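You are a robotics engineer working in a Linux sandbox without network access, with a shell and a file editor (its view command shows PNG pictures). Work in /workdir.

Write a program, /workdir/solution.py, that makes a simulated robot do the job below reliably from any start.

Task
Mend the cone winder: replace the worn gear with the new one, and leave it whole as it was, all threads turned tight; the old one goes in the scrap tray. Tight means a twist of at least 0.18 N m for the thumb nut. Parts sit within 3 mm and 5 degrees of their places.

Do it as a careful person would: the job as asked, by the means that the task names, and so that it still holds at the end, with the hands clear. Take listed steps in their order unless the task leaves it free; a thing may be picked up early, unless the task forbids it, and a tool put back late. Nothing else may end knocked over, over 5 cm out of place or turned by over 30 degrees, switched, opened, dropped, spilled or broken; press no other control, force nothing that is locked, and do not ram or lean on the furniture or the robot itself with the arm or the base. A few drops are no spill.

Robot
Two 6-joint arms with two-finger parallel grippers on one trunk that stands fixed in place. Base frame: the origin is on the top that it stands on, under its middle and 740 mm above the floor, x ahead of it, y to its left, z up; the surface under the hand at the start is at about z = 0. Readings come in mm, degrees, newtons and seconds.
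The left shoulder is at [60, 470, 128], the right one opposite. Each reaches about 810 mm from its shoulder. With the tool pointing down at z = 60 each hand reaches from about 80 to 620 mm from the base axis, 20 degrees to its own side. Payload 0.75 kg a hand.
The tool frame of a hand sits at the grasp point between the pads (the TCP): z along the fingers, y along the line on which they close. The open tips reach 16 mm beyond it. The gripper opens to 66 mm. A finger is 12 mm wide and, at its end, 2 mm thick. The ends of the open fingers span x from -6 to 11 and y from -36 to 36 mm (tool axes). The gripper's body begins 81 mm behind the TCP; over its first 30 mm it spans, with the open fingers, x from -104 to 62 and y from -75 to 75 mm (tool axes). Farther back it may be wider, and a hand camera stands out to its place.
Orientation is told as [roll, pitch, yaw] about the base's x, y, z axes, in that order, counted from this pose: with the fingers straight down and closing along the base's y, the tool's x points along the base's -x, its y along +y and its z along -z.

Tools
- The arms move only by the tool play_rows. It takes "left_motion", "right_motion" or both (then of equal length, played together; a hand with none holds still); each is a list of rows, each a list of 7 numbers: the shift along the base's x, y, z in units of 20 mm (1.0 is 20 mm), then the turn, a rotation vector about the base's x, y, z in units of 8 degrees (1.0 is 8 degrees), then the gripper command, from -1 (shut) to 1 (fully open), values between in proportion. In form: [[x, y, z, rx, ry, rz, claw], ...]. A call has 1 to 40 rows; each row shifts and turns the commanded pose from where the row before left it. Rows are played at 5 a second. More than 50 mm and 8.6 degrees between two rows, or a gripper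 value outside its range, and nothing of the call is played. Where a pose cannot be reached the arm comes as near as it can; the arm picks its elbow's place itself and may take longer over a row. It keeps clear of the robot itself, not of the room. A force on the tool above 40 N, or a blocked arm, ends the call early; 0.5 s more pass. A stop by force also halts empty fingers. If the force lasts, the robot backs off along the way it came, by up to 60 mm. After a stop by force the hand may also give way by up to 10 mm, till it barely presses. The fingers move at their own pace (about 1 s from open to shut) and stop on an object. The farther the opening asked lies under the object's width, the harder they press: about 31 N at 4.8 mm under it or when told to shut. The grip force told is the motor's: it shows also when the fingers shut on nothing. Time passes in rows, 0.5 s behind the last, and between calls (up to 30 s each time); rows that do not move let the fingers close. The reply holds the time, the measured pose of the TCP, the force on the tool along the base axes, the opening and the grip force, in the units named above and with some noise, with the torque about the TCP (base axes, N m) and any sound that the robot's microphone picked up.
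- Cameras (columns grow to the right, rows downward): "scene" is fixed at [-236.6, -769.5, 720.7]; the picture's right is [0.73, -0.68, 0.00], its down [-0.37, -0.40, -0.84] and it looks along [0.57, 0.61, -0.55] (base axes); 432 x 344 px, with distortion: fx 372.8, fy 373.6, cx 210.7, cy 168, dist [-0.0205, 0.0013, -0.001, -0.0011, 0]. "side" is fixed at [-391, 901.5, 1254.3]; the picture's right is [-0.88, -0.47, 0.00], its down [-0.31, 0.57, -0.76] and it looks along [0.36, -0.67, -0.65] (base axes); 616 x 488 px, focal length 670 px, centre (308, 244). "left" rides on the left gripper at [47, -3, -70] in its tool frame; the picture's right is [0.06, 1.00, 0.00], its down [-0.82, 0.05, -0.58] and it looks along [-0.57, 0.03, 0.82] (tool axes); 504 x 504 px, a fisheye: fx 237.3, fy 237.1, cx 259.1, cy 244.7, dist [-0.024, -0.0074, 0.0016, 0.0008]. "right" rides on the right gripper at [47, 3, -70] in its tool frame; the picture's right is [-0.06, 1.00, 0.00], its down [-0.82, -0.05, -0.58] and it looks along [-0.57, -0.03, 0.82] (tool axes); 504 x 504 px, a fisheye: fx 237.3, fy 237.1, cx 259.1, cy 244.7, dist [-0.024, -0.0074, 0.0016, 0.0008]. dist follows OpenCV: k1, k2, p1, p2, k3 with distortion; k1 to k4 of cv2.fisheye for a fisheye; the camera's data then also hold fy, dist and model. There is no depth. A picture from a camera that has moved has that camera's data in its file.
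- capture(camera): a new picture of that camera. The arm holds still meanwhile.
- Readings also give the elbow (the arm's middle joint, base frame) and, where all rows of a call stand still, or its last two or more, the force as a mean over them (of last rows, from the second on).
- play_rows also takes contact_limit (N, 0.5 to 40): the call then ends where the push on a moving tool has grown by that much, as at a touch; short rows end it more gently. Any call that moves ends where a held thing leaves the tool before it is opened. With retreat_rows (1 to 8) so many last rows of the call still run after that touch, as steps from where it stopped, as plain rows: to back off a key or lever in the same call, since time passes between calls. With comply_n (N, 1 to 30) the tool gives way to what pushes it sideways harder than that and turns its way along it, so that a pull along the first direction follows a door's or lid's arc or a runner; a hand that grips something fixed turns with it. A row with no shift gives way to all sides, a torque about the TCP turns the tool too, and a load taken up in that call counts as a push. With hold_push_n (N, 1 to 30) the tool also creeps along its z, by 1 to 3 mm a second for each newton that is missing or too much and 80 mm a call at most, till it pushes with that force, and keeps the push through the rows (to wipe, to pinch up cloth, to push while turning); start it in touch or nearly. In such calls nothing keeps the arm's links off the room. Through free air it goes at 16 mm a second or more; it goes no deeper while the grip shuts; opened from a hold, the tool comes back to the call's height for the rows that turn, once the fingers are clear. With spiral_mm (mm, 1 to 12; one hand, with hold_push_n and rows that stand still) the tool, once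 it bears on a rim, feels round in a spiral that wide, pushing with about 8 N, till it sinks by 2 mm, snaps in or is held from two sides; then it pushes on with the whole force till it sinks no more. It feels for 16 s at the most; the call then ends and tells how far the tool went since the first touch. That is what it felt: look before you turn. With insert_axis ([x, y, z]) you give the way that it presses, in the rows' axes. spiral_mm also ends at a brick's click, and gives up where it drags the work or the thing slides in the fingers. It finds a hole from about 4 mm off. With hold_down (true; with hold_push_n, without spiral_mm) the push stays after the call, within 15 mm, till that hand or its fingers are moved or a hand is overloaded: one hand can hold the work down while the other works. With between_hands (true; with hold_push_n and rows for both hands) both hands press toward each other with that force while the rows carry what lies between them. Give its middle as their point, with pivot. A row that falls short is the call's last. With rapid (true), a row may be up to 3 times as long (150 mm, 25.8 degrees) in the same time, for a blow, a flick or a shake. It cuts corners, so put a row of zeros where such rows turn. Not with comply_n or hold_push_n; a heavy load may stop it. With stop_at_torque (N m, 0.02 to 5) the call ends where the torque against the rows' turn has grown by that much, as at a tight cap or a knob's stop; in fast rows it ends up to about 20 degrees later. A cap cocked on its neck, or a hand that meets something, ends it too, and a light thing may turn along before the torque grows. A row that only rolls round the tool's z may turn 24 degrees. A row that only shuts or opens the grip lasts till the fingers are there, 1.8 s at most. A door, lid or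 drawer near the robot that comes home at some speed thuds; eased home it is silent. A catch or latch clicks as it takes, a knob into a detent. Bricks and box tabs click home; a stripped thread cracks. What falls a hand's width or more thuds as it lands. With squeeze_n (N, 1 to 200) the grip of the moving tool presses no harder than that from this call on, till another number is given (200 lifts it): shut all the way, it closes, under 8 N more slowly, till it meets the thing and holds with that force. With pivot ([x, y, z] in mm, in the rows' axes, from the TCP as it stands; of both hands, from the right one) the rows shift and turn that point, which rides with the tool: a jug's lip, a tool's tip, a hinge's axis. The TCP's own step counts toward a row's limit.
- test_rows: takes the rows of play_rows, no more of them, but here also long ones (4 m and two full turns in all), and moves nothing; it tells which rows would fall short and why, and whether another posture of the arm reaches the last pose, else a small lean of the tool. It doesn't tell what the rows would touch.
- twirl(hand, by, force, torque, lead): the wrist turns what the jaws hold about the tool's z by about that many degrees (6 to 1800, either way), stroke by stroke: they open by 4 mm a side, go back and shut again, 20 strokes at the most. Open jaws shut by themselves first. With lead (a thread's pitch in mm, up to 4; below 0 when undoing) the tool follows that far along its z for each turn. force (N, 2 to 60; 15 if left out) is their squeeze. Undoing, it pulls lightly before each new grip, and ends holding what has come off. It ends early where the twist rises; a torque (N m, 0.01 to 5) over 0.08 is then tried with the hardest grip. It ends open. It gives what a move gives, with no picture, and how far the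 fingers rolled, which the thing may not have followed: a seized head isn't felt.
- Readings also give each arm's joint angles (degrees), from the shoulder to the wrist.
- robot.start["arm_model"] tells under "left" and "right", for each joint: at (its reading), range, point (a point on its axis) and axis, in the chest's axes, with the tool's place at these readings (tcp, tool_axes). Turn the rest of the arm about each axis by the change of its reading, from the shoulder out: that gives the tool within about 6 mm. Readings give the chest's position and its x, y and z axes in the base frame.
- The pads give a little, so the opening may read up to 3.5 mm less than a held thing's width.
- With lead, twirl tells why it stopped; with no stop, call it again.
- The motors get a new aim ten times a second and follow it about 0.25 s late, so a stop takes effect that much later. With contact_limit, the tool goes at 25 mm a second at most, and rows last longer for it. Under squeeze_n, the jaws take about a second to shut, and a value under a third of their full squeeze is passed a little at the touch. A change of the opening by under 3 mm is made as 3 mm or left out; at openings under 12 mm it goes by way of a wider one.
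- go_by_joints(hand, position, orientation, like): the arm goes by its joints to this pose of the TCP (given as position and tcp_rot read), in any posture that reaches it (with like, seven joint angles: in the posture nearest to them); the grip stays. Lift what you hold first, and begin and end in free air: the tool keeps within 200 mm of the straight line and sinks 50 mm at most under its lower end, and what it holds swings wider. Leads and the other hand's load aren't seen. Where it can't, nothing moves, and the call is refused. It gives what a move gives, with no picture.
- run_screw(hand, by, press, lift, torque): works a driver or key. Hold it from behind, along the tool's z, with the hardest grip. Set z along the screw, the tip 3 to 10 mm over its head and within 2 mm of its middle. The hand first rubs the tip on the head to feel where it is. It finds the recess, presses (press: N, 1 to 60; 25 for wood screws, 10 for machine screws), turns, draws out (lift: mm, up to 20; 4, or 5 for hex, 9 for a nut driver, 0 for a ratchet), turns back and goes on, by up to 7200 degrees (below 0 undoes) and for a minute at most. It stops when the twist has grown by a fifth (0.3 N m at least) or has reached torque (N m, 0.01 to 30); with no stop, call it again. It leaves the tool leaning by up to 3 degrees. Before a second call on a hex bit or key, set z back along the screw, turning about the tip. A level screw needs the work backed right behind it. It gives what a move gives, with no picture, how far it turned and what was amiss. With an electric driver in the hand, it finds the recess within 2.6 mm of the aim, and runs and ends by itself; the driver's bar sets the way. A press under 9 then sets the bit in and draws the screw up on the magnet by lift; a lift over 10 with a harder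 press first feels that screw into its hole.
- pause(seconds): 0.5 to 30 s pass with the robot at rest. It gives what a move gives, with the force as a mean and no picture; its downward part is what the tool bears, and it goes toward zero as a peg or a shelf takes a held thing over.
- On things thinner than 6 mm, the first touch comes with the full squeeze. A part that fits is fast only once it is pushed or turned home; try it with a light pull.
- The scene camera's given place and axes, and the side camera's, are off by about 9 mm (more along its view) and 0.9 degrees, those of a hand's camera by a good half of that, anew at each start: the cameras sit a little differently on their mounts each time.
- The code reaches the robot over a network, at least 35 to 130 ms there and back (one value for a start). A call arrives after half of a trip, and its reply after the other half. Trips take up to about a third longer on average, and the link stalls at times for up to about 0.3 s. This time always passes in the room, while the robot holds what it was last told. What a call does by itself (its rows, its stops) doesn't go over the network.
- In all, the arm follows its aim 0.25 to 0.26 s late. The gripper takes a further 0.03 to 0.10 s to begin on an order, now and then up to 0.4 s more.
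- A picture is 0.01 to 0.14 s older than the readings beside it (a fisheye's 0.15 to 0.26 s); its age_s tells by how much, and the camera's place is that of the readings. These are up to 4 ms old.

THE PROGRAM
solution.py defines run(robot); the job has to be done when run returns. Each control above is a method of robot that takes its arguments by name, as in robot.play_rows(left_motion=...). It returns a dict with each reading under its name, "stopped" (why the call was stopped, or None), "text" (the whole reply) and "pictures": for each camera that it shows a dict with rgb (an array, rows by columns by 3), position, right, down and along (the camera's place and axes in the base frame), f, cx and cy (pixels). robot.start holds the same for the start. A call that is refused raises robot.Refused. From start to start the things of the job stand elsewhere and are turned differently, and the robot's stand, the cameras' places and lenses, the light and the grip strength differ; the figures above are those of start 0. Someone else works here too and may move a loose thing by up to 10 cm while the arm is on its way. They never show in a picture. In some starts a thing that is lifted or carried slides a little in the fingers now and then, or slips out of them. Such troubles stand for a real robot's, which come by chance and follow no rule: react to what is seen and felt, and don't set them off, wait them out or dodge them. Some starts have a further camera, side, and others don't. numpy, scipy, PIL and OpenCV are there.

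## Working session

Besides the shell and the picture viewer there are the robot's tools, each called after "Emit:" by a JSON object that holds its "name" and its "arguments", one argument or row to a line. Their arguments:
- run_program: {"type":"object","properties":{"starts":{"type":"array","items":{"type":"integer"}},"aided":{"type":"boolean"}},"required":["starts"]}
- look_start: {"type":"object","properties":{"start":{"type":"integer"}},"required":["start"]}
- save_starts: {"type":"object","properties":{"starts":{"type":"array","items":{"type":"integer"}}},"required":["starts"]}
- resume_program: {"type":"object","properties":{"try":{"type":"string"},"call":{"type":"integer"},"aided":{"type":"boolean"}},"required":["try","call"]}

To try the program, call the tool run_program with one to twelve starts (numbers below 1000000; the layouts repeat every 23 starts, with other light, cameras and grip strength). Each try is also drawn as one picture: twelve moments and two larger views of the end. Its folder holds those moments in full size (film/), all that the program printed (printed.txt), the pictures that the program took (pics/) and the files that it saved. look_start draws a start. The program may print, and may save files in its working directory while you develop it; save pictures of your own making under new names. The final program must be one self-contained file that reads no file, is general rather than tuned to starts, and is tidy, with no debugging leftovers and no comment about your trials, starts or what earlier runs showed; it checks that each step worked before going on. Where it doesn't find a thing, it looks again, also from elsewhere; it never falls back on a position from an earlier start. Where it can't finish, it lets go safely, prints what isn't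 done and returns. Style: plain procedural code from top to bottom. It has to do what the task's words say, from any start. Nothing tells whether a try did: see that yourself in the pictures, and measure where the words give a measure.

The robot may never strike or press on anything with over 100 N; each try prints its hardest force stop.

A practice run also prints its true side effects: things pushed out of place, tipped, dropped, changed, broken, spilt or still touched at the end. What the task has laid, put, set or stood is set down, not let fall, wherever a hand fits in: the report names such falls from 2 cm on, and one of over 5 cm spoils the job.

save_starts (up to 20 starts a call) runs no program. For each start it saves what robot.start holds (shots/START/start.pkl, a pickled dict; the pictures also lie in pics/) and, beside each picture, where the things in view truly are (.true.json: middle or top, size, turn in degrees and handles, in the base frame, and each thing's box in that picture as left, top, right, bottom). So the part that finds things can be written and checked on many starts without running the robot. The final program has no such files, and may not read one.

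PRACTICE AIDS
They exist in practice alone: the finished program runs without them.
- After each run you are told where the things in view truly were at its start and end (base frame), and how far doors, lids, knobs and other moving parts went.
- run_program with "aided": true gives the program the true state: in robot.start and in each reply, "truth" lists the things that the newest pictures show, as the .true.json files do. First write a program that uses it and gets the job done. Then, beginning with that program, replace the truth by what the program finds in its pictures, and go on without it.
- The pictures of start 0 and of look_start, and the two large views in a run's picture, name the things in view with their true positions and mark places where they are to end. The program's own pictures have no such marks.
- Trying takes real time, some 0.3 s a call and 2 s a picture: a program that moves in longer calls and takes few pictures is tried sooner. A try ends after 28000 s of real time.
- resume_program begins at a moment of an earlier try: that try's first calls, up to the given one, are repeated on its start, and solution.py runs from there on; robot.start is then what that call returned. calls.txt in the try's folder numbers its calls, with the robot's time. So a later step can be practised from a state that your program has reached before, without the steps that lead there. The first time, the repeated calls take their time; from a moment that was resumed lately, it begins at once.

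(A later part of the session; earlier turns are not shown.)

```bash
cd /workdir; wc -l dev/p*.py dev/hooks.py; cat dev/mk.sh
```

```text
  314 dev/p1_vision.py
  103 dev/p2_shapes.py
  310 dev/p3_arm.py
  424 dev/p4_look.py
  429 dev/p5_handle.py
  318 dev/p6_job.py
   56 dev/hooks.py
 1954 total
#!/bin/bash
# mk.sh [extra.py ...]; env FROM="run step", UNTIL=step
cd /workdir; cat dev/p1_vision.py dev/p2_shapes.py dev/p3_arm.py dev/p4_look.py dev/p5_handle.py dev/p6_job.py dev/hooks.py > solution.py
if [ -n "$FROM" ]; then set -- "$@"; r=${FROM% *}; s=${FROM#* }; echo "DEV['from'] = ('$r', $s)" >> solution.py
  t=$(grep "STATE $s " runs/$r/log.txt | awk '{print $4}'); echo "resume $r call $(awk -v t=$t '$2<=t+0.051{n=$1}END{print n}' runs/$r/calls.txt)"; fi
if [ -n "$UNTIL" ]; then echo "DEV['until'] = $UNTIL" >> solution.py; fi
for f in "$@"; do cat $f >> solution.py; done
python3 -m py_compile solution.py && rm -rf __pycache__
```

```bash
cd /workdir; cat dev/p4_look.py
```

```text
# ---------------------------------------------------------------- seeing where the hands and the parts are


def prepare(pic):
    pic = dict(pic)
    pic["image"] = pic["rgb"].astype(np.float32)
    return pic


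def project_any(pic, points):
    """Pixels of points in the frame of any camera, and whether they are in its picture."""
    if pic.get("model") == "fisheye":
        pixels = project(pic, points)
        return pixels, in_view(pic, pixels, 3)
    flat = points[..., :2] / np.maximum(points[..., 2:], 1)
    flat = flat * (1 + pic.get("dist", [0])[0] * np.minimum((flat ** 2).sum(-1, keepdims=True), 2))
    pixels = flat * [pic["f"], pic.get("fy", pic["f"])] + [pic["cx"], pic["cy"]]
    return pixels, (pixels > 0).all(-1) & (pixels < np.array(pic["rgb"].shape[1::-1]) - 1).all(-1)


def guess_winder(pictures, around, span, yaws):
    """The pose in the base frame at which the winder's teal base and red crank best match the pictures."""
    inner = [(x, y, 30) for x in (-46, -38, 38, 46) for y in range(-90, 135, 14) if abs(x) > 40 or abs(y + 55) < 25]
    outer = [(x, y, 22) for x in (-62, 62) for y in range(-90, 135, 14)]
    outer += [(x, y, 22) for x in range(-40, 41, 16) for y in (-113, 153)]
    crank = [(0, y, 94) for y in (66, 72, 78, 90, 98)]
    points = np.array(inner + outer + crank, float)
    offsets = np.arange(-span, span + 1, 6.0)
    shifts = np.stack(np.meshgrid(offsets, offsets, [0.0]), -1).reshape(-1, 1, 3)
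    scores = np.zeros((len(yaws), len(shifts)))
    for pic in pictures:
        tone = tones(cv2.GaussianBlur(pic["rgb"], (0, 0), 1.0))
        teal = np.clip((-tone[..., 1] - 0.25) / 0.2, 0, 1) * (np.abs(tone[..., 2]) < 0.25)
        red = np.clip((tone[..., 1] - 0.45) / 0.25, 0, 1)
        maps = [cv2.GaussianBlur(m.astype(np.float32), (0, 0), blur) for m, blur in ((teal, 2), (red, 4))]
        for number, yaw in enumerate(yaws):
            placed = apply(around @ pose(turn=(0, 0, yaw)), points) + shifts
            pixels, seen = project_any(pic, apply(inv(camera_pose(pic)), placed))
            teal, red = [sample(m, pixels) * seen for m in maps]
            scores[number] += teal[:, :len(inner)].mean(1) - teal[:, len(inner):-len(crank)].mean(1)
            scores[number] += 0.3 * red[:, -len(crank):].mean(1)
    number, best = np.unravel_index(scores.argmax(), scores.shape)
    return moved(around @ pose(turn=(0, 0, yaws[number])), shifts[best, 0])


def snap(hand):
    """A picture from a hand's camera, with the room's pose in it as the arm's joints tell it."""
    time.sleep(0.4)  # a picture is older than the readings beside it, so the arm has to stand for a moment
    reply = session["robot"].capture(camera=hand)
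    pic = prepare(reply["pictures"][hand])
    pic["hand"], pic["tool"] = hand, inv(arms[hand]["mount"])
    pic["fingers"] = finger_shape(float(reading(hand, "width")))
    arms[hand]["q"] = solve(hand, camera_pose(pic) @ inv(arms[hand]["given mount"]), arms[hand]["q"])
    pic["room"] = pic["tool"] @ inv(hand_pose(hand))
    return pic


def frame_of(holder):
    """The pose in the room of what a part can be on: the room itself, a hand or another part."""
    if holder == "room":
        return np.eye(4)
    return hand_pose(holder) if holder in HANDS else frame_of(parts[holder]["on"]) @ parts[holder]["pose"]


def note(name, holder, T):
    """Remembers that a part is on this holder, at pose T in the room."""
    parts[name] = {"on": holder, "pose": inv(frame_of(holder)) @ T}


def other(hand):
    return HANDS[1 - HANDS.index(hand)]


def scene_of(pic):
    """What a picture is expected to show."""
    hand = pic["hand"]
    scene = {name: (SHAPES[name], pic["room"] @ frame_of(name)) for name in parts}
    scene.update({name: (SHAPES[name], pic["tool"] @ part["pose"]) for name, part in parts.items() if part["on"] == hand})
    scene[hand] = (pic["fingers"], pic["tool"])
    scene[other(hand)] = (finger_shape(float(reading(other(hand), "width"))), pic["room"] @ hand_pose(other(hand)))
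    return scene


def modelled(hand, q, errors):
    """The hand's pose as its camera would tell it, given the errors of the joints' readings, of the arm's place and
    of the camera's mount; and how that pose changes with each error."""
    frame = moved(arms[hand]["first frame"], errors[6:12])
    T, J = chain(hand, q + errors[:6])
    T, R, one, nil = frame @ T, frame[:3, :3], np.eye(3), np.zeros((3, 3))
    lever = np.radians(np.cross(one, T[:3, 3] - frame[:3, 3])).T
    J = np.block([[R @ J[:3], one, lever, T[:3, :3], nil], [R @ J[3:], nil, one, nil, T[:3, :3]]])
    return T @ pose(errors[12:15], errors[15:]), J


def calibrate():
    """Finds both arms' errors and the winder's place on the board from all sightings so far, by a Kalman filter."""
    spread = [2, 2, 2, 3.5, 3, 2.5, 50, 50, 3, 0.3, 0.3, 5, 0.4, 0.3, 0.4, 0.2, 0.2, 0.2]
    places = {"left": slice(3, 21), "right": slice(21, 39)}
    for _ in range(3):
        known, state, doubt = session["errors"], np.zeros(39), np.diag(np.r_[0.4, 0.4, 0.1, spread, spread] ** 2)
        for hand, q, seen, base, noise, drift in session["sightings"]:
            doubt[:3, :3] += drift ** 2 * np.diag([1, 1, 0.2])
            doubt[places[hand], places[hand]][:6, :6] += 0.008 ** 2 * np.eye(6)
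            G = np.zeros((9, 39))
            G[:3, :3] = np.eye(3)
            T, G[3:, places[hand]] = modelled(hand, q, known[places[hand]])
            miss = np.r_[base - known[:3], gap(T, seen)] - G @ (state - known)
            expected = G @ doubt @ G.T
            oddness = max(1.0, miss @ np.linalg.solve(expected + noise, miss) / 20)
            gain = doubt @ G.T @ inv(expected + oddness * noise)
            state, doubt = state + gain @ miss, doubt - gain @ G @ doubt
        session["errors"] = state
    parts["base"]["pose"] = pose((*state[:2], 0), state[2] * Z)
    for hand, place in places.items():
        arm, errors = arms[hand], state[place]
        arm["offsets"], arm["frame"] = errors[:6], moved(arm["first frame"], errors[6:12])
        arm["mount"] = pose(errors[12:15], errors[15:]) @ arm["finger mount"]


# What a picture tells: whether it could be placed at all, how many points of the winder's outline fit and their share
# of all, the camera's pose in the room, the winder's x, y and yaw, and the covariance of these.
Sight = namedtuple("Sight", "placed count share camera base doubt")


def sight(pic, guess, reaches, spread, base_spread):
    """Fits the board and the winder to a picture, starting from a guess of the winder's pose."""
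    hand, scene = pic["hand"], scene_of(pic)
    winder = ["base"] + [name for name in parts if place_of(name) == "base"]
    scene.update({name: (SHAPES[name], pic["room"] @ guess @ inv(frame_of("base")) @ frame_of(name)) for name in winder})
    outside = [name for name in scene if name != hand and place_of(name) != hand]
    movers = [(winder, pic["room"] @ pose(guess[:3, 3]), base_spread * np.array([1, 1, 0, 0, 0, 0.5])),
              (outside, pic["room"] @ pose(hand_pose(hand)[:3, 3]), spread)]
    winder = [name for name in winder if name not in TOOTHED]
    scene, quality, doubt = fit(pic, scene, ["board"] + winder, movers, reaches, set(winder[1:]) - session["untouched"])
    count, share = tally(quality, "board", *winder)
    camera = inv(scene["board"][1])
    base = gap(np.eye(4), camera @ scene["base"][1])[[0, 1, 5]]
    log("look", hand, " ".join(f"{n[:2]}{c}/{s}" for n, (c, s) in quality.items()), gap(hand_pose(hand), camera @ pic["tool"]), hand_pose(hand)[:3, 3].round(), base, session["errors"][:3])
    return Sight(count >= 80 and share >= 0.55, *tally(quality, *winder), camera, base, doubt)


def shows_winder(seen):
    return seen.placed and seen.count >= 40 and seen.share >= 0.55


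def learn_from(pic, seen):
    """Learns from a sight where the hand and the winder truly are. Returns whether the winder is clearly seen."""
    hand = pic["hand"]
    if seen.placed:
        signs, floor = np.r_[np.ones(3), -np.ones(6)], np.array([0.3, 0.3, 0.1, 0.25, 0.25, 0.25, 0.06, 0.06, 0.04])
        noise = seen.doubt * np.outer(signs, signs) + np.diag(floor ** 2)
        shift = seen.base - session["errors"][:3]
        pushed = shows_winder(seen) and shift @ np.linalg.solve(noise[:3, :3], shift) > 16
        sighted, drift = seen.camera @ inv(arms[hand]["finger mount"]), 30 + size(shift) if pushed else session["drift"]
        session["sightings"].append((hand, arms[hand]["q"], sighted, seen.base, noise, drift))
        session["drift"] = 0.03
        calibrate()
        pic["tool"] = inv(arms[hand]["mount"])
        pic["room"] = pic["tool"] @ inv(hand_pose(hand))
    return shows_winder(seen)


def best_sight(pic):
    """The best fit of the winder: where it should be, slid along its length (which shows least), or farther off."""
    known = frame_of("base")
    best = sight(pic, known, (6, 3, 2, 2), (3, 3, 3, 0.7, 0.7, 0.7), 1.5)
    if best.share < 0.85 and len(outline(pic, scene_of(pic), ["base"])["points"]) > 80:
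        guesses = [known @ pose(slide * Y) for slide in (0, -8, 8)]
        if not shows_winder(best):
            camera = dict(zip(("right", "down", "along", "position"), inv(pic["room"])[:3].T))
            guesses.append(guess_winder([{**pic, **camera}], known, 108, np.arange(-40, 41, 4)))
        for guess in guesses:
            seen = sight(pic, guess, (20, 14, 10, 6, 3, 2), (1, 1, 1, 0.3, 0.3, 0.3), 10)
            if shows_winder(seen) and seen.share > best.share + 0.08 and seen.count > best.count + 15:
                best = seen
    return best


def look(hand):
    """Takes a picture and learns from it."""
    pic, before = snap(hand), frame_of("base")
    learn_from(pic, best_sight(pic))
    keep(pic)
    if size(gap(before, frame_of("base"))) > 10:
        raise Mishap("the winder has moved")
    return pic


def fit_fingers(pic):
    """Fits the fingers' outline. Returns the share of it that fits, and the tool's pose in the camera's frame."""
    hand, given = pic["hand"], inv(arms[pic["hand"]]["given mount"])
    backdrop = [slab("mat", (0, 0), (3000, 3000), 1, [(0, 200), (0, 210)], step=1e4, trust=0)]

    def fitted(T, spread, reaches):
        scene = {hand: (pic["fingers"], T), "backdrop": (backdrop, given)}
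        scene, quality, _ = fit(pic, scene, [hand], [([hand], T, spread)], reaches)
        return (*tally(quality, hand), scene[hand][1])

    shifts = [(x, y, z) for x in (-6, 0, 6) for y in (-6, 0, 6) for z in range(-24, 25, 8)]
    tries = [fitted(pose(shift) @ given, (5, 5, 5, 0.1, 0.1, 0.1), (14, 8, 4, 2)) for shift in shifts]
    return fitted(max(tries, key=lambda found: found[0])[2], (2, 2, 2, 0.3, 0.3, 0.3), (4, 2, 2))[1:]


def find_mount(hand, view):
    """Finds how the camera sits on the hand. The hand turns till the fingers stand out well from what is behind them."""
    fits = []
    for turn in (0, 35, -35, 70, -70):
        go(hand, view @ pose(turn=turn * Z))
        fits.append(fit_fingers(snap(hand)))
        share, T = max(fits, key=lambda found: found[0])
        log("mount", hand, round(fits[-1][0], 2), gap(arms[hand]["given mount"], inv(fits[-1][1])))
        if share > 0.9:
            break
    if share < 0.7:
        raise Mishap(f"the {hand} camera does not see the fingers")
    arms[hand]["mount"] = arms[hand]["finger mount"] = inv(T)


def get_bearings(hand, views):
    """Calibrates a hand's camera and its arm from pictures of the winder at these poses."""
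    arm, found = arms[hand], 0
    swing(hand, views[0])
    find_mount(hand, views[0])
    for view in views:
        go(hand, view)
        pic = snap(hand)
        if found:
            found += learn_from(pic, sight(pic, frame_of("base"), (14, 8, 4, 2, 2), (8, 8, 8, 2, 2, 2), 0.5))
            continue
        frame, winder = arm["frame"], guess_winder([pic], inv(arm["first frame"]), 66, np.arange(-10, 11, 2.5))
        arm["frame"] = inv(winder) @ camera_pose(pic) @ inv(arm["mount"]) @ inv(chain(hand, arm["q"])[0])
        pic["room"] = pic["tool"] @ inv(hand_pose(hand))
        found = int(learn_from(pic, sight(pic, frame_of("base"), (20, 14, 10, 6, 3, 2), (20, 20, 20, 4, 4, 4), 0.5)))
        arm["frame"] = arm["frame"] if found else frame
    if found < 2:
        raise Mishap(f"the {hand} camera did not find the winder")


# ---------------------------------------------------------------- finding the loose parts


def tooth_phase(pic, T):
    """The turn about its axis that puts the teeth of a gear at pose T (camera's frame) on those in the picture."""
    a = np.radians(np.arange(0, 360, 1.0))
    ring = apply(T, np.c_[32 * np.cos(a), 32 * np.sin(a), np.full(360, 8.0)])
    level = tones(sample(pic["image"], project(pic, ring)[None]))[0, :, 0]
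    return np.degrees(np.angle(((level - level.mean()) * np.exp(32j * a)).sum())) / 32


def refit(pic, name, guess, about, spread, reaches=(6, 3, 2, 2)):
    """Fits a part near a guess of its pose. spread is in the axes of the frame about; both are given in the room.

    Returns how many points of its outline fit, their share of all, and its pose.
    """
    scene, frame = scene_of(pic), pic["room"] @ about
    scene[name] = (SHAPES[name], pic["room"] @ guess)
    scene, quality, _ = fit(pic, scene, [name], [([name], frame, spread)], reaches)
    if name in TOOTHED:
        T = scene[name][1] @ pose(turn=tooth_phase(pic, scene[name][1]) * Z)
        scene[name] = (TOOTHED[name], T)
        scene, quality, _ = fit(pic, scene, [name], [([name], T, (0, 0, 0, 0, 0, 3)), ([name], frame, spread)], (3, 2, 2))
    return (*tally(quality, name), inv(pic["room"]) @ scene[name][1])


def middle_of(name, T):
    return apply(T, (CORNERS[name].min(0) + CORNERS[name].max(0)) / 2)


def place_of(name):
    """What a part is on, or None while it is not known where it is."""
    return parts[name]["on"] if name in parts else None


def load_of(hand):
    return next((name for name in parts if place_of(name) == hand), None)


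def lose(name):
    session["last seen"][name] = middle_of(name, frame_of(name))[:2]
    del parts[name]


def off_seat(name, T):
    """The shift and the turn by which a part at pose T is off its place on the winder; a round part's own turn aside."""
    seat = frame_of("base") @ SEATS[name]
    if name in ROUND:
        return np.r_[T[:3, 3] - seat[:3, 3], angle_between(T[:3, 2], Z), 0, 0]
    return gap(seat, T)


def ground_near(place, name):
    """A function that gives the height of what a part would lie on, at points near a place."""
    span = np.ptp(CORNERS[name], axis=0).max() * 0.6 + 20
    steps, eye = np.arange(-span, span, 2.0), np.r_[place[:2], 5000]
    scene = {thing: (SHAPES[thing], pose(-eye) @ frame_of(thing)) for thing in parts if thing != name and place_of(thing) not in HANDS}
    directions = unit(np.stack(np.meshgrid(steps, steps, [-5000.0], indexing="ij"), -1).reshape(-1, 3))
    heights = np.maximum(0, 5000 + directions[:, 2] * cast(scene, directions)[0]).reshape(len(steps), -1)

    def ground(points):
        cells = np.clip(np.round((points[..., :2] - place[:2] + span) / 2), 0, len(steps) - 1).astype(int)
        return heights[cells[..., 0], cells[..., 1]]

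    return ground


LEANS = np.array([pose(turn=(x, y, 0)) for x in range(-21, 22, 3) for y in range(-21, 22, 3)])


def resting(name, place, turn, ground, scale=1.0):
    """The pose of a part that lies with its middle over a place, turned so; on uneven ground it leans.

    With a scale under or over 1, it is taken to miss or to touch what is just at its edge.
    """
    T = turn @ pose(-middle_of(name, np.eye(4)))
    points = apply(T, FILLINGS[name])
    heights = (ground(scale * points + np.r_[place[:2], 0]) - LEANS[:, 2, :3] @ points.T).max(1)
    best = (heights + 20 * (1 - LEANS[:, 2, 2])).argmin()
    return pose((*place[:2], heights[best])) @ LEANS[best] @ T


def fit_lying(pic, name, guess, reaches=(8, 4, 2, 2), slack=4):
    """Fits a part that lies about. One that lies on level ground is taken to stay on it."""
    middle, corners = middle_of(name, guess), apply(guess, CORNERS[name])
    level = np.abs(ground_near(middle, name)(corners) - corners[:, 2].min()).max() < 1.5 and name not in TOOTHED
    spread = (slack, slack, 0.4, 0.3, 0.3, slack) if level else (slack, slack, 3, 6, 6, slack)
    return refit(pic, name, guess, pose(middle), spread, reaches)


def fit_seated(pic, name, yaw=0.0, height=0.0):
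    """Fits a part on its pin or shaft."""
    guess = frame_of("base") @ SEATS[name] @ pose(height * Z, yaw * Z)
    return refit(pic, name, guess, guess, (0.7, 0.7, 4, 1.5, 1.5, 0.5 if name == "bridge" else 8), (10, 6, 3, 2, 2))


def convincing(name, count, share):
    return count >= 20 and share >= (0.45 if name in ("worn gear", "tray") else 0.55)


def confirm(pic, name):
    """Whether a part still lies where it was. If so, its pose is brought up to date; if not, it counts as lost."""
    count, share, T = fit_lying(pic, name, frame_of(name))
    log("confirm", name, count, round(share, 2), T[:3, 3], T[:3, 2] * 57.3, gap(frame_of(name), T))
    note(name, "room", T) if convincing(name, count, share) else lose(name)
    return name in parts


def likeness_to(pic, name):
    """For every second pixel: its ray, how much its colour is the part's rather than that of what is known to be there,
    and the point of what is known that it would show."""
    rows, cols = pic["rgb"].shape[:2]
    pixels = np.stack(np.meshgrid(np.arange(0, cols, 2.0), np.arange(0, rows, 2.0)), -1)
    directions, camera = rays(pic, pixels), inv(pic["room"])
    depth, paint, thing = [a.reshape(pixels.shape[:2]) for a in cast(scene_of(pic), directions.reshape(-1, 3))]
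    odd = tones(cv2.GaussianBlur(pic["image"], (0, 0), 0.8)[::2, ::2]) - PAINT_TONES[paint]
    odd -= np.median(odd[thing == "board"], axis=0) if (thing == "board").sum() > 500 else 0
    contrast = PAINT_TONES[SHAPES[name][0]["paint"]] - PAINT_TONES[paint]
    strength = np.maximum((contrast ** 2).sum(-1), 0.02)
    along = (odd * contrast).sum(-1) / strength
    astray = np.sqrt(((odd - along[..., None] * contrast) ** 2).sum(-1) / strength)
    likeness = np.clip(np.minimum(along, 1.2) - 0.5 * astray, 0, 1) * in_view(pic, pixels, 4) * ~np.isin(thing, HANDS)
    ways = directions @ camera[:3, :3].T
    fall = np.maximum(-ways[..., 2], 0.05)
    depth = np.minimum(depth, camera[2, 3] / fall) - np.ptp(CORNERS[name], axis=0).min() / 2 / fall
    return directions, likeness.astype(np.float32), camera[:3, 3] + ways * depth[..., None]


def guesses_for(pic, name, around, radius):
    """Poses in which a part would cover patches of its colour, with how well each does, the best first."""
    directions, likeness, places = likeness_to(pic, name)
    camera, extent = inv(pic["room"]), np.ptp(CORNERS[name], axis=0)
    blur = 0.15 * np.median(extent) * pic["f"] / camera[2, 3]
    smooth = cv2.GaussianBlur(likeness, (0, 0), blur) - 0.7 * cv2.GaussianBlur(likeness, (0, 0), 3 * blur)
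    peaks = (smooth == cv2.dilate(smooth, np.ones((15, 15)))) & (smooth > 0.08)
    peaks &= np.linalg.norm(places[..., :2] - around, axis=-1) < radius
    guesses = []
    for row, col in sorted(np.argwhere(peaks), key=lambda peak: -smooth[tuple(peak)])[:4]:
        place = places[row, col]
        ground, width = ground_near(place, name), min(int(0.75 * extent.max() * pic["f"] / size(place - camera[:3, 3]) / 2) + 3, 90)
        patch = np.pad(likeness, 2 * width)[row:row + 4 * width + 1, col:col + 4 * width + 1]
        window = np.pad(directions, [(width, width), (width, width), (0, 0)], "edge")[row:row + 2 * width + 1, col:col + 2 * width + 1]
        for tilt, yaws in RESTS[name]:
            for yaw in yaws:
                turn = pose(turn=yaw * Z) @ pose(turn=tilt)
                T = resting(name, place, turn, ground)
                paints = cast({name: (SHAPES[name], pic["room"] @ T)}, window.reshape(-1, 3))[1]
                template = (paints == SHAPES[name][0]["paint"]).reshape(window.shape[:2]).astype(np.float32)
                if 0 < template.mean() < 1:
                    _, score, _, best = cv2.minMaxLoc(cv2.matchTemplate(patch, template, cv2.TM_CCOEFF_NORMED))
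                    middle = middle_of(name, T)
                    way = camera[:3, :3] @ rays(pic, project(pic, apply(pic["room"], middle)) + 2.0 * (np.array(best) - width))
                    guesses.append((score, camera[:3, 3] + way * (middle[2] - camera[2, 3]) / min(way[2], -0.05), turn))
    poses = []
    for score, place, turn in sorted([guess for guess in guesses if guess[0] > 0.45], key=lambda guess: -guess[0])[:8]:
        free, touching = [resting(name, place, turn, ground_near(place, name), scale) for scale in (0.85, 1.15)]
        poses += [(score, free)] + [(score, touching)] * (size(gap(free, touching)) > 2)
    return poses


def search(pic, name, around, radius=160):
    """Looks for a part by its colour and its outline, in every way that it can lie, within a radius of a place.

    Returns whether it is there beyond doubt, what it is on and its pose, or None if nothing is like it.
    """
    if name in SEATS and name in session["last seen"] and size((frame_of("base") @ SEATS[name])[:2, 3] - around) < 60:
        fits = [fit_seated(pic, name, yaw, height) for yaw in (ALL_ROUND if name == "crank" else [0]) for height in {0, LOOSE.get(name, 0)}]
        count, share, T = max(fits, key=lambda found: found[1] * min(found[0], 40))
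        log("search seat", name, count, round(share, 2), off_seat(name, T))
        if convincing(name, count, share - 0.1):
            return True, "base", T
    fits = []
    for score, guess in guesses_for(pic, name, around, radius):
        count, share, T = fit_lying(pic, name, guess, (10, 8, 6, 4, 2, 2), 10)
        log("search", name, round(score, 2), middle_of(name, guess), guess[2, :3], count, round(share, 2), middle_of(name, T), T[2, :3])
        fits.append((convincing(name, count, share), score + share, T))
    if not fits:
        return None
    sure, _, T = max(fits, key=lambda found: found[:2])
    if name == "bridge":  # its long edges fit as well when it is slid along them
        count, share, T = max((fit_lying(pic, name, T @ pose(slide * Y)) for slide in range(-42, 43, 6)), key=lambda found: found[0] * found[1])
        sure = convincing(name, count, share - 0.1)
        log("slid", count, share)
    return sure, "room", T
```

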